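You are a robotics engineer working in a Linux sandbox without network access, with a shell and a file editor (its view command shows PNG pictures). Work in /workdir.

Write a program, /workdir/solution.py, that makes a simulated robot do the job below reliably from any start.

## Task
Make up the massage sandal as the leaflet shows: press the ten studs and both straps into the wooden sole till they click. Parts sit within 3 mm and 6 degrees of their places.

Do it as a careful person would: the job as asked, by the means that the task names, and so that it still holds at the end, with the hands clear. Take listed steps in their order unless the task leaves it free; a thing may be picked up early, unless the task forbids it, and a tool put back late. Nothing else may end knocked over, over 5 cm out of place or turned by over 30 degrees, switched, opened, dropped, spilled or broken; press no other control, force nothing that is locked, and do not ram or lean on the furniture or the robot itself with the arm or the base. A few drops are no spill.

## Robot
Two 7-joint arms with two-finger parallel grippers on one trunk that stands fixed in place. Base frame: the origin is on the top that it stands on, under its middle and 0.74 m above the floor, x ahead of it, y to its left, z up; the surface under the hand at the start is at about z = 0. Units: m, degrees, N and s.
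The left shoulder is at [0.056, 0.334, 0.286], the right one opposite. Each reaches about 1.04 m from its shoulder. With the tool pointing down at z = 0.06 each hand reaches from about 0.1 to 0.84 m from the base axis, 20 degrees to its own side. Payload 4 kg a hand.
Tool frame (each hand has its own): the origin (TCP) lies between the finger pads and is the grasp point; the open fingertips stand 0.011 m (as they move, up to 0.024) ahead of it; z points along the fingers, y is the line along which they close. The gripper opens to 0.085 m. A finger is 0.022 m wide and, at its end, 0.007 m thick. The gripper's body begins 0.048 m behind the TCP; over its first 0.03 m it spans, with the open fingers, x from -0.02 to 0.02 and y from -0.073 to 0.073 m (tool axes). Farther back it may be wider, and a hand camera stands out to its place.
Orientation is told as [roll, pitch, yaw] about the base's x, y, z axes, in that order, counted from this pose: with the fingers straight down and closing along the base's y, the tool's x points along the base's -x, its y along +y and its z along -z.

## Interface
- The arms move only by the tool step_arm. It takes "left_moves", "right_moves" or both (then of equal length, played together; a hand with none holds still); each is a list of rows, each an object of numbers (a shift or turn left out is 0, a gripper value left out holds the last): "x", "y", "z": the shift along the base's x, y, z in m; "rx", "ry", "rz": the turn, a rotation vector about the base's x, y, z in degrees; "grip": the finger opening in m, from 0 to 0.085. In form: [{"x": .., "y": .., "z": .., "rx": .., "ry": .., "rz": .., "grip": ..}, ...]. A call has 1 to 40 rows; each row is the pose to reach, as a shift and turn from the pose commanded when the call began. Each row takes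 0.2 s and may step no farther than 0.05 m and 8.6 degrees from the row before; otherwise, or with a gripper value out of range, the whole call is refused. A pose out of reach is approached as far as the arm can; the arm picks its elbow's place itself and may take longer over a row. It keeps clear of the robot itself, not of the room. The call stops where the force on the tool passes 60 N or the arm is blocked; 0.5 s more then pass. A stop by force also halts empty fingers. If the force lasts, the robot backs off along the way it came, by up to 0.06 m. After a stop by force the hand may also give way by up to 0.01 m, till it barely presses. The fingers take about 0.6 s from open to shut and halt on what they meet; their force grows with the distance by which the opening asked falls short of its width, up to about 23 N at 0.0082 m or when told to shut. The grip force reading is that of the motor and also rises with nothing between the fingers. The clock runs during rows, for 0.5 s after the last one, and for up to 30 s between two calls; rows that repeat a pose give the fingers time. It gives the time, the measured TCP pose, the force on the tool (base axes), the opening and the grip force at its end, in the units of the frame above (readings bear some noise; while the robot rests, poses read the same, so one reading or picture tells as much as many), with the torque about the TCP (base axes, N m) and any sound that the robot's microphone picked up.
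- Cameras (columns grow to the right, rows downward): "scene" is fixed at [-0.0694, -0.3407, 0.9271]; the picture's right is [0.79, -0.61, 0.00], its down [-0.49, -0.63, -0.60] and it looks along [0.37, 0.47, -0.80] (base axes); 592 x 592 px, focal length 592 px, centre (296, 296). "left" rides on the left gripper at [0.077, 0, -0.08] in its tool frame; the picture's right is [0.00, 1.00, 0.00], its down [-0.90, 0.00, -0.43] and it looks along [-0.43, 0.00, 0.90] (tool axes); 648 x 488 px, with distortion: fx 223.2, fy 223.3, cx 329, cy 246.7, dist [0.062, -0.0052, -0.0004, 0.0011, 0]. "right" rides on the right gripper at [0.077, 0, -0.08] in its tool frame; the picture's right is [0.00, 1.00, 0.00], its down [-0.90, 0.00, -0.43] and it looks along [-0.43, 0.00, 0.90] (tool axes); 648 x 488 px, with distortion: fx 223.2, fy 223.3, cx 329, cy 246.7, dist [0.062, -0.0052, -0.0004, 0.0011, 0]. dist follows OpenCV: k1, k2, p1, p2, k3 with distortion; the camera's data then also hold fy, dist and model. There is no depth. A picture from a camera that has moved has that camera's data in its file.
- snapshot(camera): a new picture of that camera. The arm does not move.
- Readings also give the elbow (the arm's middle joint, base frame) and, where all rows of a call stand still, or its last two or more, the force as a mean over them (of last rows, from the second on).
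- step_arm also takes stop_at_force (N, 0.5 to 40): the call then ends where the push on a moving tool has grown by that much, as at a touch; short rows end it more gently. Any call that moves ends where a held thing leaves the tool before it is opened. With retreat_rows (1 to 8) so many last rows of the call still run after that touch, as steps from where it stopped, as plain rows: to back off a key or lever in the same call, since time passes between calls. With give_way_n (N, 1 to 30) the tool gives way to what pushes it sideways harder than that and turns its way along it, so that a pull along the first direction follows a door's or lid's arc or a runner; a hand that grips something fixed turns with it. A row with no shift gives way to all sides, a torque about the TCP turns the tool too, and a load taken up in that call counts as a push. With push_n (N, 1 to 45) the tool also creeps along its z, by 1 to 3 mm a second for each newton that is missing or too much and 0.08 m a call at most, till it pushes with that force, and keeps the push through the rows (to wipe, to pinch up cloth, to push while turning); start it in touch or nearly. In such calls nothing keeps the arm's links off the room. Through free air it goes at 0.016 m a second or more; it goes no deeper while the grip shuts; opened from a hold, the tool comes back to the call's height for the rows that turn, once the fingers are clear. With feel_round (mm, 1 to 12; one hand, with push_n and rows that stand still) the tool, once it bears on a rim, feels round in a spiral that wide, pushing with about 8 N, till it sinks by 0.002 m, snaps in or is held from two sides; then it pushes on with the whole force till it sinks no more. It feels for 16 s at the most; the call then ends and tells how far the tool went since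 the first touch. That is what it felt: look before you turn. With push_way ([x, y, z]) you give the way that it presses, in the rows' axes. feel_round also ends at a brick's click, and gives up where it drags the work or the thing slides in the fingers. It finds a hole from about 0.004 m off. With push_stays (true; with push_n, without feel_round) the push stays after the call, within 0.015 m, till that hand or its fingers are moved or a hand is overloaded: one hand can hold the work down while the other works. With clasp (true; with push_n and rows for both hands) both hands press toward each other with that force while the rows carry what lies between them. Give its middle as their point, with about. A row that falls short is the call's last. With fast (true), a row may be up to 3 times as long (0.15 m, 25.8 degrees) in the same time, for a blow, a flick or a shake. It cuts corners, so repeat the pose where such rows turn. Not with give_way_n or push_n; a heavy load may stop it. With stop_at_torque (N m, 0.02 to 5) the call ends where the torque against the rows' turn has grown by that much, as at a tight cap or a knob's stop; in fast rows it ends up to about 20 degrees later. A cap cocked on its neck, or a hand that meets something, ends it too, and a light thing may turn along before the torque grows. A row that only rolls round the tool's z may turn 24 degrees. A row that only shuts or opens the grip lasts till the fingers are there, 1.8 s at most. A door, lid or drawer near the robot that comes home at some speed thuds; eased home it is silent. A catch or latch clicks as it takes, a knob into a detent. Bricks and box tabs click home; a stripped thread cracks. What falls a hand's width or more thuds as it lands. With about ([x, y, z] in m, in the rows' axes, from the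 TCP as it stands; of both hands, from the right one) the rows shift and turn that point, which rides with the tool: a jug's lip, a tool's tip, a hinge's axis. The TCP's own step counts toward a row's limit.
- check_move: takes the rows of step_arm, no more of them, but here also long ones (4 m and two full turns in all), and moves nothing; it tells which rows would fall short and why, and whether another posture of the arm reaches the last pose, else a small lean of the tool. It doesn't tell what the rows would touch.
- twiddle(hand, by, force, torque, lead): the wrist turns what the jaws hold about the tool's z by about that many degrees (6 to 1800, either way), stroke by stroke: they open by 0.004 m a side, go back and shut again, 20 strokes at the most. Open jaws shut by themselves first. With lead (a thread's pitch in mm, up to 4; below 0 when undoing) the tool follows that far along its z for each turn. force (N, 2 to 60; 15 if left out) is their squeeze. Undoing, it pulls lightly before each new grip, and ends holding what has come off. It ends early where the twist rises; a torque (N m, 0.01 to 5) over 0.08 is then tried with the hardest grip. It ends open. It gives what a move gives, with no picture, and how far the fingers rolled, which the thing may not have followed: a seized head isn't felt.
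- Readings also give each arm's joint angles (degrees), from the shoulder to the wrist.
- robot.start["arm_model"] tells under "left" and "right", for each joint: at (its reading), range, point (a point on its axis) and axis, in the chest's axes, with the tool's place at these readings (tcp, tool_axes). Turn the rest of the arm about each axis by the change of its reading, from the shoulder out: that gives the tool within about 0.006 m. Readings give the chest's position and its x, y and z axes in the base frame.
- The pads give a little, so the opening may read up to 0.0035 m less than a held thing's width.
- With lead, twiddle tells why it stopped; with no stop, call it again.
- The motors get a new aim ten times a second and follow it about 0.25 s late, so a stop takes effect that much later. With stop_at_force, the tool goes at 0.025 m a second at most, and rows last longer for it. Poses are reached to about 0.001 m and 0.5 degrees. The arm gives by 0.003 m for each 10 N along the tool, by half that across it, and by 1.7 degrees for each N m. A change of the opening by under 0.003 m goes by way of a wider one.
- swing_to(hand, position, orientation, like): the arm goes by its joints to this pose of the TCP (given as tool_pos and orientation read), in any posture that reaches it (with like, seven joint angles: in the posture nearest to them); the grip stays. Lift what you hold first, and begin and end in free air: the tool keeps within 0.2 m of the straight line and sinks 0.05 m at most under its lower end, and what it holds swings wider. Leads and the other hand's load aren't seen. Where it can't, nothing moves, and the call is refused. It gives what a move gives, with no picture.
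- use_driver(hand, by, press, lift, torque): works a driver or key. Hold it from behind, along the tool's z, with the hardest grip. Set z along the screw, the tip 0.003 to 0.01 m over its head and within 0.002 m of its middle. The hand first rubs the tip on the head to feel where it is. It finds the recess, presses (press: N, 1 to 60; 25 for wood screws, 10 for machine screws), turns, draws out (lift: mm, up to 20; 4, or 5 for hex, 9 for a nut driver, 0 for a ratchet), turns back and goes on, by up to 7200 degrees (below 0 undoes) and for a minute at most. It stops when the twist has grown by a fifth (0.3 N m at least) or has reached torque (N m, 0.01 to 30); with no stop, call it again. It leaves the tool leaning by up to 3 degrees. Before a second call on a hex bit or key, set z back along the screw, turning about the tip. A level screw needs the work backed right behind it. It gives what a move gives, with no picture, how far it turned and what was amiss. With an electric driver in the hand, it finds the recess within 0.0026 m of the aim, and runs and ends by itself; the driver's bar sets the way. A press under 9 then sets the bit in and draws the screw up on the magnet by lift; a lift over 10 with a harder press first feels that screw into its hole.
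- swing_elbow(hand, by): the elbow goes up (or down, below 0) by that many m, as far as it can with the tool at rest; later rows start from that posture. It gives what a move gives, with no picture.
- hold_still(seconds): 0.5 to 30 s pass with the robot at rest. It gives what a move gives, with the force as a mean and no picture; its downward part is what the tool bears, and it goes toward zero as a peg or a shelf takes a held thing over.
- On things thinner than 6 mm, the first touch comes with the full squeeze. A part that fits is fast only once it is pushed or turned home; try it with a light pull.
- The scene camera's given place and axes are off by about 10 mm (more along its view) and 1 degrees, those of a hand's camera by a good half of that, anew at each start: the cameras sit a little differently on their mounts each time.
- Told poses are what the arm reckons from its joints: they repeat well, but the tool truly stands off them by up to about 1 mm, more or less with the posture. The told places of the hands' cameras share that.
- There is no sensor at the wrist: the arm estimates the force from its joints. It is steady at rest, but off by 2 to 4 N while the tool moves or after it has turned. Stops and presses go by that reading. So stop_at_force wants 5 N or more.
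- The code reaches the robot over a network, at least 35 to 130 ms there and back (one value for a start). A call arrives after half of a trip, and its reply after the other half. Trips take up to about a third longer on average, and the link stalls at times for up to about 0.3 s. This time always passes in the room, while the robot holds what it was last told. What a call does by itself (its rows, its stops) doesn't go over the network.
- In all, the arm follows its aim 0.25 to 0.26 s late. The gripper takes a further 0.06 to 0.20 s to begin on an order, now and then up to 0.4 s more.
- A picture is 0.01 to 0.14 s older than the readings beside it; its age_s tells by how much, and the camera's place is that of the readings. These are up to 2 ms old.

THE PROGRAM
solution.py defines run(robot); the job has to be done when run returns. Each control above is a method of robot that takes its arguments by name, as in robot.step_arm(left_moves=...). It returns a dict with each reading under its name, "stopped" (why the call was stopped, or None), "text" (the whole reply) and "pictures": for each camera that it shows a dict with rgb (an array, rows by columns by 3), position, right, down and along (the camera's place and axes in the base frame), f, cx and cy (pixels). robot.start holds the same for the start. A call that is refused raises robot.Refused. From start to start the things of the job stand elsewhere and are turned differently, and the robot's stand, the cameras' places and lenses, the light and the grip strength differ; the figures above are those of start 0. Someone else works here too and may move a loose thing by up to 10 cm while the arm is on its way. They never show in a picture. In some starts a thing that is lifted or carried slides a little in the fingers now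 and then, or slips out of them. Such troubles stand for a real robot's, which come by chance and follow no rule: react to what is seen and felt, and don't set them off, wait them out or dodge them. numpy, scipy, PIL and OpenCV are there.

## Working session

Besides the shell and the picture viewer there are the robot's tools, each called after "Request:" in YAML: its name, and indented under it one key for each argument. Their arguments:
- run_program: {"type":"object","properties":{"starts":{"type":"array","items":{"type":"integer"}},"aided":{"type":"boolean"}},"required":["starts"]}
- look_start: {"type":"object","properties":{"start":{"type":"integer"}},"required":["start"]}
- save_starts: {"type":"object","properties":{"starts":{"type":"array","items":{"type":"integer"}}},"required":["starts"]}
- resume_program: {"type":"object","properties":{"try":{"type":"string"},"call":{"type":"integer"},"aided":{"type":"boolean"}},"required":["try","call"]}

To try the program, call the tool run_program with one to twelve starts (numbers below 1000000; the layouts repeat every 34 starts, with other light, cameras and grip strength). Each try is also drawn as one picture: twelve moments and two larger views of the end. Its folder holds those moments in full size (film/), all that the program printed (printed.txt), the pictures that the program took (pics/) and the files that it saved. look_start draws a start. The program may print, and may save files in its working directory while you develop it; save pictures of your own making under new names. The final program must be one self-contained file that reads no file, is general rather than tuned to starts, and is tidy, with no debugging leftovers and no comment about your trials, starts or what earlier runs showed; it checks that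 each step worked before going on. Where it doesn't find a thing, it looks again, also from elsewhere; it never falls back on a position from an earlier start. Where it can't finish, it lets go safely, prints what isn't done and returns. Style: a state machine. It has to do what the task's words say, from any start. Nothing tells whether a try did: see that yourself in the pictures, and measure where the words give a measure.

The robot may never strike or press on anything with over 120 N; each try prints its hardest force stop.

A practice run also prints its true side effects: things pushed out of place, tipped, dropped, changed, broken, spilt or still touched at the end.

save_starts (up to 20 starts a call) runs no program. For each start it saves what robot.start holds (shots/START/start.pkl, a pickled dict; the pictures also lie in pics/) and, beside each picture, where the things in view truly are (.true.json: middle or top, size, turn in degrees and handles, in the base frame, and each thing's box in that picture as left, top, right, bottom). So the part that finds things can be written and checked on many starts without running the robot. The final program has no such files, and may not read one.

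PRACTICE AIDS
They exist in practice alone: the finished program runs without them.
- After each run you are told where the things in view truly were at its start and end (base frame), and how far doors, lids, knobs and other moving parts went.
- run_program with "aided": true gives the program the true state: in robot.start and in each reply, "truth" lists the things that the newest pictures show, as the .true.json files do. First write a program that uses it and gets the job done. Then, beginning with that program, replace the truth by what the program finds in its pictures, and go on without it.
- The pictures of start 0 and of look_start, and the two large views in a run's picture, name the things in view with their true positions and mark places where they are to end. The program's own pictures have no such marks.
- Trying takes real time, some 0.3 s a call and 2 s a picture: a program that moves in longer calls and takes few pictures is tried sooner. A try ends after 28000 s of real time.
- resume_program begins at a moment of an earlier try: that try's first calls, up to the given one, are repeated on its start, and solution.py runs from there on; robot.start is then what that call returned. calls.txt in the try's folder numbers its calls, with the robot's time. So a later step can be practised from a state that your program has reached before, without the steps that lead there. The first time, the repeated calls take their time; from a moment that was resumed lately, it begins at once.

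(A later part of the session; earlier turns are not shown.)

```bash
cd /workdir && wc -l src/*.py && cat src/a_head.py src/b_geom.py src/c_shapes.py
```

```text
   31 src/a_head.py
  145 src/b_geom.py
  137 src/c_shapes.py
  199 src/d_arm.py
  194 src/e_view.py
  298 src/f_find.py
  211 src/g_plan.py
  393 src/h_job.py
 1608 total
"""Makes up the massage sandal: ten studs and two straps are pressed into the wooden sole."""
import re
import time
from collections import Counter, namedtuple
from enum import Enum, auto
from functools import cached_property, lru_cache
from itertools import chain, islice, product

import cv2
import numpy as np
from scipy import ndimage
from scipy.optimize import least_squares
from scipy.sparse.csgraph import dijkstra
from scipy.spatial import cKDTree
from scipy.spatial.transform import Rotation

MM = 0.001
UP = np.array([0.0, 0.0, 1.0])
FINGERS_DOWN = np.diag([-1.0, 1.0, -1.0])

SOLE_TOP = 28 * MM
LEAFLET_STEPS = [
    ("red", [(-106.3, -1.7)]), ("red", [(37.5, -21.5)]), ("red", [(37.3, 20.2)]),
    ("blue", [(-72.5, 15.6)]), ("blue", [(-72.2, -18.3)]), ("blue", [(68.3, 1.5)]), ("blue", [(101.3, -13.3)]),
    ("yellow", [(-40.4, -5.2)]), ("yellow", [(-0.5, -5.0)]), ("yellow", [(106.1, 20.7)]),
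    ("black", [(68.6, -41.4), (68.1, 44.2)]), ("brown", [(-0.3, -40.8), (-0.7, 31.1)]),
]
HOLES = np.array([hole for _, holes in LEAFLET_STEPS for hole in holes]) * MM
HOLE_KINDS = np.array([kind for kind, holes in LEAFLET_STEPS for _ in holes])
HOLE_STEPS = np.array([step for step, (_, holes) in enumerate(LEAFLET_STEPS) for _ in holes])
PART_COUNTS = Counter(kind for kind, _ in LEAFLET_STEPS)


# ------------------------------------------------------------------------------------ geometry

def turn_x(degrees):
    c, s = np.cos(np.radians(degrees)), np.sin(np.radians(degrees))
    return np.array([[1.0, 0, 0], [0, c, -s], [0, s, c]])


def turn_y(degrees):
    c, s = np.cos(np.radians(degrees)), np.sin(np.radians(degrees))
    return np.array([[c, 0, s], [0, 1.0, 0], [-s, 0, c]])


def turn_z(degrees):
    c, s = np.cos(np.radians(degrees)), np.sin(np.radians(degrees))
    return np.array([[c, -s, 0], [s, c, 0], [0, 0, 1.0]])


def wrap(degrees):
    return (degrees + 180) % 360 - 180


def heading(vector):
    return np.degrees(np.arctan2(vector[1], vector[0]))


def length(vectors):
    return np.sqrt(np.sum(np.square(vectors), axis=-1))


def angle_between(a, b):
    return np.degrees(np.arccos(np.clip(a @ b / length(a) / length(b), -1, 1)))


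def facing(direction):
    """A turn that takes the z axis to the direction."""
    return turn_z(heading(direction)) @ turn_y(angle_between(direction, UP))


def at_height(points, z):
    points = np.reshape(points, (-1, 2))
    return np.c_[points, np.full(len(points), z)]


def grid(*axes):
    return np.stack(np.meshgrid(*axes, indexing="ij"), -1).reshape(-1, len(axes)).astype(float)


def ramp(values, zero, one):
    return np.clip((values - zero) / (one - zero), 0, 1)


class Pose:
    """A frame: its origin p and its axes, the columns of R."""

    def __init__(self, p=(0, 0, 0), R=np.eye(3)):
        self.p, self.R = np.array(p, float), np.array(R, float)

    def __matmul__(self, other):
        return Pose(self.p + self.R @ other.p, self.R @ other.R)

    def inverse(self):
        return Pose(-self.R.T @ self.p, self.R.T)

    def apply(self, points):
        return np.asarray(points) @ self.R.T + self.p

    def local(self, points):
        return (np.asarray(points) - self.p) @ self.R

    def shifted(self, shift):
        return Pose(self.p + shift, self.R)

    def turned(self, degrees, about):
        """The pose after a turn, given as a rotation vector, about a point."""
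        turn = Rotation.from_rotvec(degrees, degrees=True).as_matrix()
        return Pose(about + turn @ (self.p - about), turn @ self.R)

    def turn_to(self, other):
        """The rotation vector, in degrees about the base axes, that leads to the other pose."""
        return Rotation.from_matrix(other.R @ self.R.T).as_rotvec(degrees=True)

    def line_to(self, other, step=45 * MM, turn=8.0):
        """Evenly spaced poses on the straight way to the other pose."""
        shift, rotation = other.p - self.p, self.turn_to(other)
        count = int(max(1, np.ceil(length(shift) / step), np.ceil(length(rotation) / turn)))
        return [self.turned(rotation * t, self.p).shifted(shift * t) for t in np.arange(1, count + 1) / count]


def flat_pose(x, y, yaw, z=0.0):
    return Pose((x, y, z), turn_z(yaw))


def pointing_down(position, yaw):
    return Pose(position, turn_z(yaw) @ FINGERS_DOWN)


class Solid:
    """A box whose edges along z may be rounded, as far as to make it a cylinder."""

    def __init__(self, pose, size, radius=0.0):
        self.pose, self.half, self.radius = pose, np.array(size, float) / 2, radius
        self.corners = pose.apply(grid([-1, 1], [-1, 1], [-1, 1]) * self.half)

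    def placed(self, pose):
        return Solid(pose @ self.pose, 2 * self.half, self.radius)

    def grown(self, margin):
        return Solid(self.pose, 2 * (self.half + margin), self.radius)

    def distance(self, points):
        x, y, z = (np.abs(self.pose.local(points)) - self.half + [self.radius, self.radius, 0]).T
        side = np.hypot(np.maximum(x, 0), np.maximum(y, 0)) + np.minimum(np.maximum(x, y), 0) - self.radius
        return np.hypot(np.maximum(side, 0), np.maximum(z, 0)) + np.minimum(np.maximum(side, z), 0)

    def blocks(self, eye, points):
        """Whether the lines of sight from the eye to the points pass through the box."""
        start = self.pose.local(eye)
        rays = self.pose.local(points) - start + 1e-12
        a, b = (-self.half - start) / rays, (self.half - start) / rays
        enter, leave = np.minimum(a, b).max(1), np.maximum(a, b).min(1)
        return (enter < leave) & (enter < 1) & (leave > 0)

    def surface(self, step):
        unit = grid(*(np.linspace(-1, 1, int(np.ceil(2 * half / step)) + 1) for half in self.half))
        points = unit[np.abs(unit).max(1) == 1] * self.half
        core = np.clip(points[:, :2], self.radius - self.half[:2], self.half[:2] - self.radius)
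        outward = points[:, :2] - core
        points[:, :2] = core + outward * np.minimum(1, self.radius / (length(outward) + 1e-12))[:, None]
        return self.pose.apply(points)


def block(xs, ys, zs, radius=0):
    """A solid from its limits along the three axes, in millimetres."""
    limits = np.array([xs, ys, zs]) * MM
    return Solid(Pose(limits.mean(1)), np.ptp(limits, axis=1), radius * MM)


def column(radius, zs):
    return block((-radius, radius), (-radius, radius), zs, radius)


def placed(solids, pose):
    return [solid.placed(pose) for solid in solids]


# ------------------------------------------------------------------------------------ shapes

PEG_LENGTH = 10 * MM
BOARD_TOP = 18 * MM
BOARD = block((-95, 95), (-90, 90), (0, 18), 8)
SOLE_SOLIDS = [block((-138, 20), (-42, 37), (0, 28), 39), block((-63, 111), (-50, 39), (0, 28), 44),
               block((-2, 127), (-45, 52), (0, 28), 48), block((50, 138), (-33, 49), (0, 28), 41)]
LEAFLET_FACE = Solid(Pose((0, 0, 132 * MM), turn_x(54)), np.array([420, 328, 6]) * MM)
LEAFLET_SOLIDS = [Solid(LEAFLET_FACE.pose, 2 * LEAFLET_FACE.half + 8 * MM), block((-210, 210), (0, 97), (0, 130))]
SHOULDER_SOLIDS = [column(48, (0, 200)), column(80, (200, 340)), block((-65, 0), (-38, 38), (0, 100))]
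MAST_SOLIDS = [column(53, (0, 80)), block((-90, 82), (-30, 40), (75, 105)), block((-200, 30), (-30, 35), (100, 900))]
UNSEEN_THINGS = block((200, 800), (-500, 700), (0, 275))
UNSEEN_PARTS = block((0, 800), (-500, 800), (0, 80))


def tip_reach(gap):
    """How far the fingertips stand ahead of the tool's origin at this opening."""
    return np.interp(gap / MM, [0, 26, 45, 65, 85], [24, 23.5, 22, 18, 11]) * MM


@lru_cache(maxsize=None)
def hand_shape(gap_mm):
    """The solids of the fingers, and points on the whole hand with the room that each is to be given."""
    inner, tip = gap_mm / 2, tip_reach(gap_mm * MM) / MM
    pads, links = [], []
    for side in (-1, 1):
        pads.append(block((-11, 11), (side * inner, side * (inner + 7.5)), (tip - 38, tip)))
        pads.append(block((-9, 9), (side * (inner + 7.5), side * (inner + 13.5)), (tip - 38, tip - 6)))
        links.append(block((-14, 14), (side * inner, side * (inner + 31)), (tip - 55, tip - 38)))
    knuckle, widest = min(inner + 42, 74), 66 + inner / 5
    links += [block((-20, 20), (-knuckle, knuckle), (-50, tip - 55)), block((-20, 20), (-widest, widest), (-100, -50))]
    rest = [column(40, (-150, -100)), block((-55, -28), (-20, 20), (-120, -83)),
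            block((38, 102), (-17, 17), (-122, -80)), block((35, 83), (-48, 48), (-172, -137))]
    fine = np.vstack([solid.surface(7.6 * MM) for solid in pads])
    coarse = np.vstack([solid.surface(14 * MM) for solid in links] + [solid.surface(18 * MM) for solid in rest])
    return pads + links, np.vstack([fine, coarse]), np.r_[np.zeros(len(fine)), np.full(len(coarse), 3 * MM)]


# A part's frame has its origin between the ends of its pegs and its z along them, toward the head or arch.
# "hulls" are the convex pieces of what is seen of it, "rests" the turns in which it can stay on a flat top.
Shape = namedtuple("Shape", "is_stud width height span hulls solids rests")


def ring_points(profile, x=0.0):
    return np.array([turn_z(a) @ [radius, 0, z] + [x, 0, 0] for radius, z in profile for a in range(0, 360, 30)]) * MM


def stud_shape(radius, shoulder, height, tilts):
    dome = [(radius * np.cos(a), shoulder + (height - shoulder) * np.sin(a)) for a in np.radians([0, 30, 55, 80])]
    hulls = [ring_points([(radius, 10)] + dome), ring_points([(2.8, 0), (3.75, 1.5), (3.75, 10)])]
    solids = [column(radius, (10, height)), column(3.75, (0, 10))]
    return Shape(True, 2 * radius * MM, height * MM, 0.0, hulls, solids, [turn_y(tilt) for tilt in tilts])


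def strap_shape(width, height, span):
    arch = [np.array([span / 2 * np.cos(a), 0, 16 + (height - 18) * np.sin(a)]) * MM for a in np.linspace(0, np.pi, 11)]
    solids = [Solid(Pose((a + b) / 2, turn_y(-heading((b - a)[::2]))), (length(b - a) + MM / 2, width * MM, 4 * MM))
              for a, b in zip(arch, arch[1:])]
    feet = (-span / 2, span / 2)
    solids += [block((x - 4.2, x + 4.2), (-width / 2, width / 2), (10, 15.5)) for x in feet]
    hulls = [solid.corners for solid in solids] + [ring_points([(2.5, 0), (2.75, 10)], x) for x in feet]
    solids += [block((x - 2.75, x + 2.75), (-2.75, 2.75), (0, 10), 2.75) for x in feet]
    return Shape(False, width * MM, height * MM, span * MM, hulls, solids, [np.eye(3), turn_x(90), turn_x(180)])


SHAPES = {
    "red": stud_shape(10, 19.5, 24, (0, 55, 90, 180)),
    "blue": stud_shape(8, 20, 25, (0, 90, 180)),
    "yellow": stud_shape(7, 19, 27.5, (0, 90, 180)),
    "black": strap_shape(26, 55, 85.6),
    "brown": strap_shape(36, 70.5, 72),
}


class Part:
    """A stud or a strap at a pose."""

    def __init__(self, kind, pose):
        self.kind, self.pose, self.shape = kind, pose, SHAPES[kind]
        self.middle = pose.apply([0, 0, self.shape.height / 2])
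        self.tilt = angle_between(pose.R[:, 2], UP)

    @classmethod
    def resting(cls, kind, spot, turn, floor=0.0):
        """The part so turned, with its middle over the spot and its lowest point at the floor's height."""
        free = cls(kind, Pose(R=turn))
        return cls(kind, Pose(np.r_[spot[:2] - free.middle[:2], floor - free.floor], turn))

    @property
    def outline(self):
        return self.pose.apply(np.vstack(self.shape.hulls))

    @property
    def floor(self):
        return self.outline[:, 2].min()

    @property
    def solids(self):
        return placed(self.shape.solids, self.pose)


def seat_of(step, sole):
    """The pose of a step's part once it is pressed home."""
    holes = np.array(LEAFLET_STEPS[step][1]) * MM
    return sole @ flat_pose(*holes.mean(0), heading(holes[-1] - holes[0]), SOLE_TOP - PEG_LENGTH)


class Obstacles:
    """Solids on the bench, which answer how near a cloud of balls comes to each of them."""
    HORIZON = 30 * MM

    def __init__(self, solids):
        self.solids = solids
        self.lows = np.array([solid.corners.min(0) for solid in solids]) - self.HORIZON
        self.highs = np.array([solid.corners.max(0) for solid in solids]) + self.HORIZON

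    def gaps(self, points, radii):
        """The least distance to what lies wholly below the balls, and to what rises beside them."""
        lows, highs = points - radii[:, None], points + radii[:, None]
        lowest = lows[:, 2].min()
        gaps = np.array([lowest, np.inf])
        for i in np.flatnonzero(np.all((lows.min(0) < self.highs) & (highs.max(0) > self.lows), axis=1)):
            near, beside = lows[:, 2] < self.highs[i, 2], int(self.highs[i, 2] - self.HORIZON > lowest)
            gaps[beside] = min(gaps[beside], (self.solids[i].distance(points[near]) - radii[near]).min())
        return gaps

    def distance(self, points):
        return np.min([solid.distance(points) for solid in self.solids], axis=0)

    def hide(self, eye, points):
        hidden = np.zeros(len(points), bool)
        low, high = np.minimum(eye, points.min(0)), np.maximum(eye, points.max(0))
        for i in np.flatnonzero(np.all((low < self.highs) & (high > self.lows), axis=1)):
            hidden |= self.solids[i].blocks(eye, points)
        return hidden
```

```bash
cd /workdir && cat src/d_arm.py src/g_plan.py
```

```text
# ------------------------------------------------------------------------------------ arms

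WIDE_OPEN = 85 * MM
HIGH = 0.32
TRAVEL_ROOM = 12 * MM
GIVE_PER_NEWTON = np.array([0.15, 0.15, 0.3]) * MM
JOINT_LOWS = np.array([-125, -60, 0, 25, -140, 12, -162])
JOINT_HIGHS = np.array([125, 110, 0, 142, 140, 112, 162])


class Setback(Exception):
    """A step did not work out; the robot has to take stock before it goes on."""


class Arm:
    """One arm, moved through postures with the elbow straight above the line from shoulder to wrist."""

    def __init__(self, robot, name):
        self.robot, self.name, self.reading = robot, name, robot.start
        model = robot.start["arm_model"][name]
        points = np.array(model["point"] + [model["tcp"]]) + robot.start["chest position"]
        self.shoulder = np.r_[points[0, :2], points[1, 2]]
        self.upper, self.fore, self.hand = length(np.diff(points[1::2], axis=0))
        self.side = -np.sign(model["axis"][0][2])
        self.parking = pointing_down(np.r_[self.shoulder[:2], HIGH] + turn_z(self.side * 60) @ [0.31, 0, 0],
                                     self.side * 150)
        self.aim = self.pose
        self.camera_mount = Pose()
        self.load = np.zeros((0, 3))
        self.clicked = False

    def read(self, what):
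        return np.array(self.reading[f"{self.name}_{what}"], float)

    @property
    def pose(self):
        turn = Rotation.from_euler("xyz", self.read("orientation"), degrees=True).as_matrix()
        return Pose(self.read("tool_pos"), turn @ FINGERS_DOWN)

    @property
    def gap(self):
        return float(self.read("finger_gap"))

    def chain(self, joints):
        """The elbow, the wrist and the tool's pose at these joint angles."""
        upper = turn_z(-self.side * joints[0]) @ turn_y(joints[1])
        fore = upper @ turn_y(joints[3])
        tool = fore @ turn_z(self.side * joints[4]) @ turn_y(joints[5]) @ turn_z(self.side * joints[6] + 180)
        elbow = self.shoulder + self.upper * upper[:, 2]
        wrist = elbow + self.fore * fore[:, 2]
        return elbow, wrist, Pose(wrist + self.hand * tool[:, 2], tool)

    def joints_for(self, pose):
        wrist = pose.p - self.hand * pose.R[:, 2] - self.shoulder
        bend = np.arccos(np.clip((wrist @ wrist - self.upper ** 2 - self.fore ** 2) / (2 * self.upper * self.fore), -1, 1))
        lean = angle_between(wrist, UP) - heading([self.upper + self.fore * np.cos(bend), self.fore * np.sin(bend)])
        rest = (turn_z(heading(wrist)) @ turn_y(lean + np.degrees(bend))).T @ pose.R
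        twist, nod = heading(rest[:, 2]), angle_between(rest[:, 2], UP)
        roll = wrap(heading((turn_z(twist) @ turn_y(nod)).T @ rest[:, 0]) - 180)
        return np.array([-self.side * heading(wrist), lean, 0, np.degrees(bend), self.side * twist, nod, self.side * roll])

    def strain(self, pose):
        """Zero for an easy pose, more toward the joints' limits, infinite beyond them."""
        joints = self.joints_for(pose)
        spare = np.minimum(joints - JOINT_LOWS, JOINT_HIGHS - joints)
        if spare.min() < 0:
            return np.inf
        return 0.5 * ramp(spare[3], 4, 0) + 0.5 * ramp(spare[4], 60, 0) + ramp(spare[5], 10, 0) + ramp(spare[6], 30, 0)

    def balls(self, pose, gap):
        """The hand, its load and the arm's links as balls: their middles and radii."""
        _, points, radii = hand_shape(round(gap / MM))
        elbow, wrist, _ = self.chain(self.joints_for(pose))
        links = np.vstack([np.linspace(pose.apply([0, 0, -0.16]), wrist, 6), np.linspace(wrist, elbow, 8)])
        return (np.vstack([pose.apply(points), pose.apply(self.load), links]),
                np.r_[radii, np.zeros(len(self.load)), np.linspace(42, 62, 6) * MM, np.full(8, 62 * MM)])

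    def solids(self):
        """The arm where it now is, as an obstacle to the other one."""
        elbow, wrist, tool = self.chain(self.joints_for(self.aim))
        return [Solid(Pose((start + end) / 2, facing(end - start)), (width, width, length(end - start) + 0.08), width / 2)
                for start, end, width in ((self.shoulder, elbow, 0.16), (elbow, wrist, 0.16), (wrist, tool.p, 0.22))]

    def note(self, reply):
        """Keeps the readings. A part snaps as it goes home and pops as it comes loose."""
        self.reading = reply
        for sound in re.findall("snap|click|pop", " ".join(re.findall("heard.*", reply["text"]))):
            self.clicked = sound != "pop"

    def is_at(self, pose, shift, turn):
        return length(self.pose.p - pose.p) < shift and length(pose.turn_to(self.pose)) < turn

    def follow(self, poses, grip=None, **options):
        """Plays the poses as one call. Rows count from the commanded pose, so that is kept track of."""
        rows = [dict(zip(("x", "y", "z", "rx", "ry", "rz"), map(float, np.r_[pose.p - self.aim.p, self.aim.turn_to(pose)])))
                for pose in poses]
        if grip is not None:
            rows[0]["grip"] = float(grip)
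        force_before = self.read("force")
        self.note(self.robot.step_arm(**{f"{self.name}_moves": rows}, **options))
        self.aim = poses[-1] if self.is_at(poses[-1], 1.6 * MM, 0.9) else self.pose
        if self.reading["stopped"] or "push_n" in options:
            push = (self.read("force") - force_before) @ self.pose.R
            self.aim = self.pose @ Pose(-GIVE_PER_NEWTON * push)

    def move(self, pose, step=25 * MM, **options):
        """Goes straight to the pose and tells whether it got there."""
        self.follow(self.aim.line_to(pose, step) + [pose], **options)
        return not self.reading["stopped"] and self.is_at(pose, 5 * MM, 3)

    def settle(self, pose):
        """Takes out what is left of the way to a pose in free air."""
        for _ in range(2):
            if not self.is_at(pose, 0.85 * MM, 0.55):
                self.aim = self.pose
                self.move(pose)

    def touch_down(self, deepest):
        """Sinks in small steps till something holds the tool back. That is gentler than a stop by force."""
        start, forces = self.aim, [self.read("force")[2]]
        for depth in np.arange(MM / 2, deepest, MM / 2):
            goal = start.shifted(-UP * depth)
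            self.follow([goal])
            self.aim = goal
            forces.append(self.read("force")[2])
            if self.pose.p[2] - goal.p[2] > 0.8 * MM and forces[-1] - np.median(forces[:-1]) > 3:
                return

    def set_grip(self, gap):
        self.follow([self.aim], grip=gap)

    def sweep(self, start, end, step=45 * MM, turn=8.0):
        """The tool's poses while all joints go evenly from one set of angles to another."""
        count = int(np.abs(end - start).max() / turn) + 1
        while True:
            poses = [self.chain(joints)[2] for joints in np.linspace(start, end, count + 1)]
            excess = max(max(length(a.p - b.p) / step, length(a.turn_to(b)) / turn) for a, b in zip(poses, poses[1:]))
            if excess <= 1:
                return poses[1:]
            count = int(count * excess) + 1

    def route(self, goal, obstacles, gap):
        """Joint angles at the corners of a short, free way to the goal, or None."""
        def room(pose):
            return obstacles.gaps(*self.balls(pose, gap)).min()

        ends, detours = [self.aim, goal], []
        for end, other_end in zip(ends, ends[::-1]):
            detours += [end.shifted(UP * rise) for rise in (0.04, 0.1, 0.2)]
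            detours += [end.shifted((other_end.p - end.p) * share + UP * 0.02) for share in (0.4, 1)]
            outward = turn_z(heading(end.p - self.shoulder))
            detours += [pointing_down(self.shoulder * [1, 1, 0] + outward @ [0.28, 0, z], heading(other.R[:, 1]) - 90)
                        for z, other in product((0.18, HIGH), ends)]
        nodes = np.array([self.joints_for(pose) for pose in ends + [p for p in detours if np.isfinite(self.strain(p))]])
        costs = length((nodes[:, None] - nodes) * [1.5, 1.5, 0, 1.5, 1, 1, 1]) + 5
        needed, free = min(TRAVEL_ROOM, min(map(room, ends)) - MM), set()
        while True:
            distances, next_node = dijkstra(costs, indices=1, return_predecessors=True)
            if not np.isfinite(distances[0]):
                return None
            way = [0]
            while way[-1] != 1:
                a, b = way[-1], next_node[way[-1]]
                if (a, b) not in free and any(room(pose) < needed for pose in self.sweep(nodes[a], nodes[b], 20 * MM)):
                    costs[a, b] = costs[b, a] = np.inf
                    break
                free.add((a, b))
                way.append(b)
            else:
                return nodes[way]

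    def travel(self, goal, obstacles, grip=None):
        """Goes to the goal round the obstacles."""
        corners = self.route(goal, obstacles, max(self.gap, grip or 0))
        if corners is None:
            raise Setback(f"the {self.name} arm found no free way")
        poses = []
        for start, end in zip(corners, corners[1:]):
            poses += self.sweep(start, end) + [self.chain(end)[2]]
        for first in range(0, len(poses), 36):
            piece = poses[first:first + 36]
            self.follow(self.aim.line_to(piece[0], 49 * MM, 8.5) + piece[1:], grip)
            if self.reading["stopped"] or not self.is_at(piece[-1], 15 * MM, 5):
                raise Setback(f"the {self.name} arm fell short on its way: {self.reading['stopped']}")

    def swing_to(self, pose):
        """Goes to the pose by the joints, which also puts the elbow where travel expects it."""
        orientation = Rotation.from_matrix(pose.R @ FINGERS_DOWN).as_euler("xyz", degrees=True)
        self.note(self.robot.swing_to(hand=self.name, position=pose.p.tolist(), orientation=orientation.tolist(),
                                      like=self.joints_for(pose).tolist()))
        self.aim = self.pose

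    def look(self):
        time.sleep(0.2)
        reply = self.robot.snapshot(camera=self.name)
        self.note({**self.reading, **reply})
        return View(reply["pictures"][self.name], self)


# ------------------------------------------------------------------------------------ where to look from

CAMERA_ON_TOOL = np.array([77, 0, -80]) * MM
SURVEY_STOPS = {
    "left": [(0.17, 0.60, 290), (0.42, 0.50, 180), (0.20, 0.09, 250), (0.40, 0.24, 180), (0.28, 0.58, 130)],
    "right": [(0.42, -0.20, 180), (0.40, 0.02, 180), (0.21, 0.07, -10), (0.20, -0.10, -100), (0.30, -0.40, 60)],
}
SOLE_STOPS = [(30, 0, 0.2), (130, 0, 0.13), (230, 0, 0.13), (80, 25, 0.12)]


def viewpoint(arm, part, obstacles, earlier):
    """A pose from which the hand's camera sees the part close, aslant and not as in the earlier views. Or None."""
    here, options = arm.joints_for(arm.aim), []
    for yaw, aside, height in product(range(0, 360, 30), (-0.9, -0.5, 0, 0.5, 0.9), (0.15, 0.19, 0.25, 0.33)):
        turn = turn_z(yaw) @ FINGERS_DOWN
        sight = turn @ [-0.25, aside, 1]
        pose = Pose(part.middle - sight * height - turn @ CAMERA_ON_TOOL, turn)
        repeats = sum(ramp(angle_between(sight, part.middle - view.camera.p), 65, 0) for view in earlier)
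        way = length(arm.joints_for(pose) - here)
        options.append((arm.strain(pose) + 15 * height - 2 * abs(aside) + 4 * repeats + way / 250, pose))
    best, chosen = np.inf, None
    for cost, pose in sorted(options, key=lambda option: option[0]):
        if cost >= best:
            break
        if obstacles.gaps(*arm.balls(pose, arm.gap)).min() > 20 * MM:
            eye, outline = pose.apply(CAMERA_ON_TOOL), part.outline
            cost += 8 * obstacles.hide(eye, outline + 0.02 * (eye - outline)).mean()
            if cost < best:
                best, chosen = cost, pose
    return chosen


# ------------------------------------------------------------------------------------ how to take and where to put

HOVER = 50 * MM
RELEASE_SLACK = 8 * MM
RELEASE_HEIGHT = 1.2 * MM
Grasp = namedtuple("Grasp", "tool width opening cost")  # the tool's pose is in the part's frame
Plan = namedtuple("Plan", "cost arm grasp pick place inserts")


def pinches(spot, width, ways):
    """Grasps that close along the y of a frame on the part, with the camera on either side, opened wide or narrowly.

    A way gives the tool's tilt about that y, how far the spot lies aside of the pads' middle line and behind
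    their tips (mm), and a cost."""
    grasps = []
    for tilt, aside, depth, cost in ways:
        tool = spot @ Pose(R=turn_y(tilt) @ FINGERS_DOWN) @ Pose((-aside * MM, 0, depth * MM - tip_reach(width)))
        for roll, (slack, risk) in product((0, 180) if tilt % 180 or aside else (0,), ((13, 0), (6, 2))):
            grasps.append(Grasp(tool @ Pose(R=turn_z(roll)), width, width + slack * MM, cost + risk))
    return grasps


@lru_cache(maxsize=None)
def grasps_of(kind):
    """The grasps of a kind of part by their use: to press it in, to stand it up on the mat, or just to shift it."""
    shape = SHAPES[kind]
    if shape.is_stud:
        ways = {
            "press": [(0, 0, 3.5, 0), (0, 5, 3.5, 1.5), (15, -5, 3.4, 2), (30, -7, 3, 3), (40, -7, 2.8, 4)],
            "stand": [(35, 7, 3, 1), (28, 7, 3, 1.5), (43, 7, 2.8, 2)],
            "shift": [(90, 0, 3, 1), (90, 6, 3, 2), (90, -6, 3, 2), (70, 5, 3, 2), (110, -5, 3, 2), (50, 7, 3, 3),
                      (130, -7, 3, 3), (135, 7, 3, 1), (150, 7, 3, 1), (180, 0, 3.5, 1)],
        }
        return {use: pinches(Pose((0, 0, 16 * MM)), shape.width, ways[use]) for use in ways}
    crown = Pose((0, 0, shape.height - 2 * MM))
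    press = pinches(crown, shape.width, [(tilt, 0, 13, tilt / 12) for tilt in (0, 15, 30, 45)])
    stand, shift = pinches(crown, shape.width, [(55, 0, 13, 4)]), []
    to_edge = flat_pose(0, shape.width / 2 - 9 * MM, 90)
    for end, piece in ((1, shape.solids[1]), (-1, shape.solids[8])):
        foot = Pose((end * shape.span / 2, 0, 18 * MM)) @ to_edge
        band = piece.pose @ Pose(R=turn_y(end * 90)) @ to_edge
        stand += pinches(foot, 8 * MM, [(45, 11, 0, 1)])
        stand += pinches(band, 5 * MM, [(45, 11, 0, 3), (33, 11, 0, 3.5), (57, 11, 0, 3.5)])
        shift += pinches(band, 5 * MM, [(90, 0, 2, 1), (70, 6, 1, 2)]) + pinches(foot, 8 * MM, [(135, 11, 0, 1)])
    return {"press": press, "stand": stand, "shift": shift}


def thumb_on(kind):
    """In place of a grasp: the shut fingertips on top of the part."""
    return pinches(Pose((0, 0, SHAPES[kind].height)), 0, [(0, 0, 0, 0)])[0]


def tool_poses(part, grasp):
    """All the tool's poses that give this grasp, the part being symmetric."""
    round_about = part.shape.is_stud and not 25 < part.tilt < 155
    return [part.pose @ Pose(R=turn_z(spin)) @ grasp.tool for spin in range(0, 360, 15 if round_about else 180)]


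def lean_of(tool):
    return angle_between(tool.R[:, 2], -UP)


def above(tool):
    """From here the hand comes with a part, and to here it lifts one."""
    return tool.shifted(UP * HOVER)


def behind(tool):
    """From here the empty hand comes, and to here it draws back."""
    return tool @ Pose((0, 0, -HOVER))


class Planner:
    """Chooses arm, grasp and place for a part's next move. Poses that have failed before count as worse."""
    STAGE_COST = 7

    def __init__(self, scene, part, failures):
        self.scene, self.part, self.failures = scene, part, failures
        self.obstacles = scene.obstacles(scene.parts(but=part))

    def pose_cost(self, arm, pose, gap, limit=np.inf):
        """What it costs to come to this pose and leave it again with the fingers so far open."""
        if lean_of(pose) > 75:
            return np.inf
        cost = arm.strain(pose) + (lean_of(pose) / 50) ** 2
        cost += sum(4 for failed_arm, failed in self.failures
                    if failed_arm is arm and length(failed.p - pose.p) < 30 * MM and length(failed.turn_to(pose)) < 35)
        if cost >= limit:
            return np.inf
        hovers = above(pose), behind(pose)
        cost += max(map(arm.strain, hovers)) / 2 + length(arm.joints_for(pose) - arm.joints_for(arm.aim)) / 400
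        if cost >= limit:
            return np.inf
        below, beside = self.obstacles.gaps(*arm.balls(pose, gap))
        cost += 4 * ramp(beside, 12 * MM, 0) ** 2
        if cost >= limit or min(below, beside) < MM:
            return np.inf
        return cost if all(self.obstacles.gaps(*arm.balls(hover, gap)).min() > 3 * MM for hover in hovers) else np.inf

    def best_pose(self, arm, poses, gap, limit=np.inf, surcharge=lambda pose: 0):
        cost, best = np.inf, None
        for pose in poses:
            trial = surcharge(pose)
            trial += self.pose_cost(arm, pose, gap, min(cost, limit) - trial)
            if trial < cost:
                cost, best = trial, pose
        return cost, best

    def best_seating(self, arm, grasp, step, limit=np.inf):
        """The best pose of the tool with the part pressed home. The camera should not be turned from the sole."""
        def blindness(tool):
            return 2 * ramp((tool.p - self.scene.sole.p)[:2] @ tool.R[:2, 0], 0, 0.08)

        return self.best_pose(arm, tool_poses(self.scene.seated(step), grasp), grasp.width + RELEASE_SLACK, limit, blindness)

    @cached_property
    def spot_costs(self):
        """For each cell of the bench, how cramped and how far off it is as a place for the part."""
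        floor = at_height(BENCH, 10 * MM)
        from_rim = ndimage.distance_transform_edt(self.scene.mat).ravel() * CELL
        from_tall = Obstacles(self.scene.tall).distance(floor + UP * 0.05)
        room = np.min([self.obstacles.distance(floor), from_rim - 0.05, from_tall - 0.04], axis=0) - self.part.shape.span / 2
        costs = 3 * ramp(room, 0.08, 0.025) + length(floor - self.part.middle) + length(floor - self.scene.sole.p)
        return np.where(room < 0.025, np.inf, costs)

    def free_spots(self, arm):
        """A few roomy spots on the mat within the arm's reach, each with a cost."""
        costs = self.spot_costs + 9 * ramp(np.abs(length(BENCH - arm.shoulder[:2]) - 0.42), 0.14, 0.38)
        spots = []
        while len(spots) < 10 and np.isfinite(costs.min()):
            spots.append((costs.min(), BENCH[costs.argmin()]))
            costs[length(BENCH - spots[-1][1]) < 0.07] = np.inf
        return spots

    def best_stopover(self, arm, grasp, rest, limit=np.inf):
        """The best pose of the tool to leave the part resting so on the mat, where it can be taken on from."""
        cost, best, gap = np.inf, None, grasp.width + RELEASE_SLACK
        part = Part.resting(self.part.kind, np.zeros(2), rest)
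        tool = min(tool_poses(part, grasp), key=lean_of)
        fall = max(2 * MM - tool.apply(hand_shape(round(gap / MM))[1])[:, 2].min(), RELEASE_HEIGHT)
        if fall > (2 if part.tilt < 1 else 14) * MM:
            return cost, best
        for (spot_cost, spot), yaw in product(self.free_spots(arm), range(0, 360, 30)):
            there, trial = flat_pose(*spot, yaw, fall), spot_cost + fall / (4 * MM)
            if trial < min(cost, limit):
                trial += self.pose_cost(arm, there @ tool, gap, min(cost, limit) - trial)
            if trial < min(cost, limit) and 45 < part.tilt < 135:
                onward, lying = grasps_of(part.kind)["stand"], Part(part.kind, there @ part.pose)
                trial += min(way.cost + self.best_pose(arm, tool_poses(lying, way), way.opening, cost - trial - way.cost)[0]
                             for way in onward if way.cost <= 2)
            if trial < min(cost, limit):
                cost, best = trial, there @ tool
        return cost, best

    def plan(self, step, arm_in_use):
        """Into the step's seat, if one is given and that can be done well, else onto the mat as nearly upright as can be."""
        grasps, rests = grasps_of(self.part.kind), self.part.shape.rests
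        stages = [(None, [] if step is None else grasps["press"]), (rests[0], grasps["press"] + grasps["stand"]),
                  (rests[-2], grasps["shift"]), (rests[-1], grasps["shift"])]
        best = Plan(np.inf, *[None] * 5)
        for stage, (rest, choices) in enumerate(stages):
            picks = []
            for grasp, arm in product(choices, self.scene.arms):
                cost = self.STAGE_COST * stage ** 2 + grasp.cost + 0.5 * (arm is not arm_in_use)
                if cost < best.cost:
                    pick_cost, pick = self.best_pose(arm, tool_poses(self.part, grasp), grasp.opening, best.cost - cost)
                    picks.append((cost + pick_cost, arm, grasp, pick))
            for cost, arm, grasp, pick in sorted(picks, key=lambda option: option[0]):
                if cost >= best.cost:
                    break
                if rest is None:
                    place_cost, place = self.best_seating(arm, grasp, step, best.cost - cost)
                else:
                    place_cost, place = self.best_stopover(arm, grasp, rest, best.cost - cost)
                if place:
                    best = Plan(cost + place_cost, arm, grasp, pick, place, rest is None)
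        return best if best.arm else None
```

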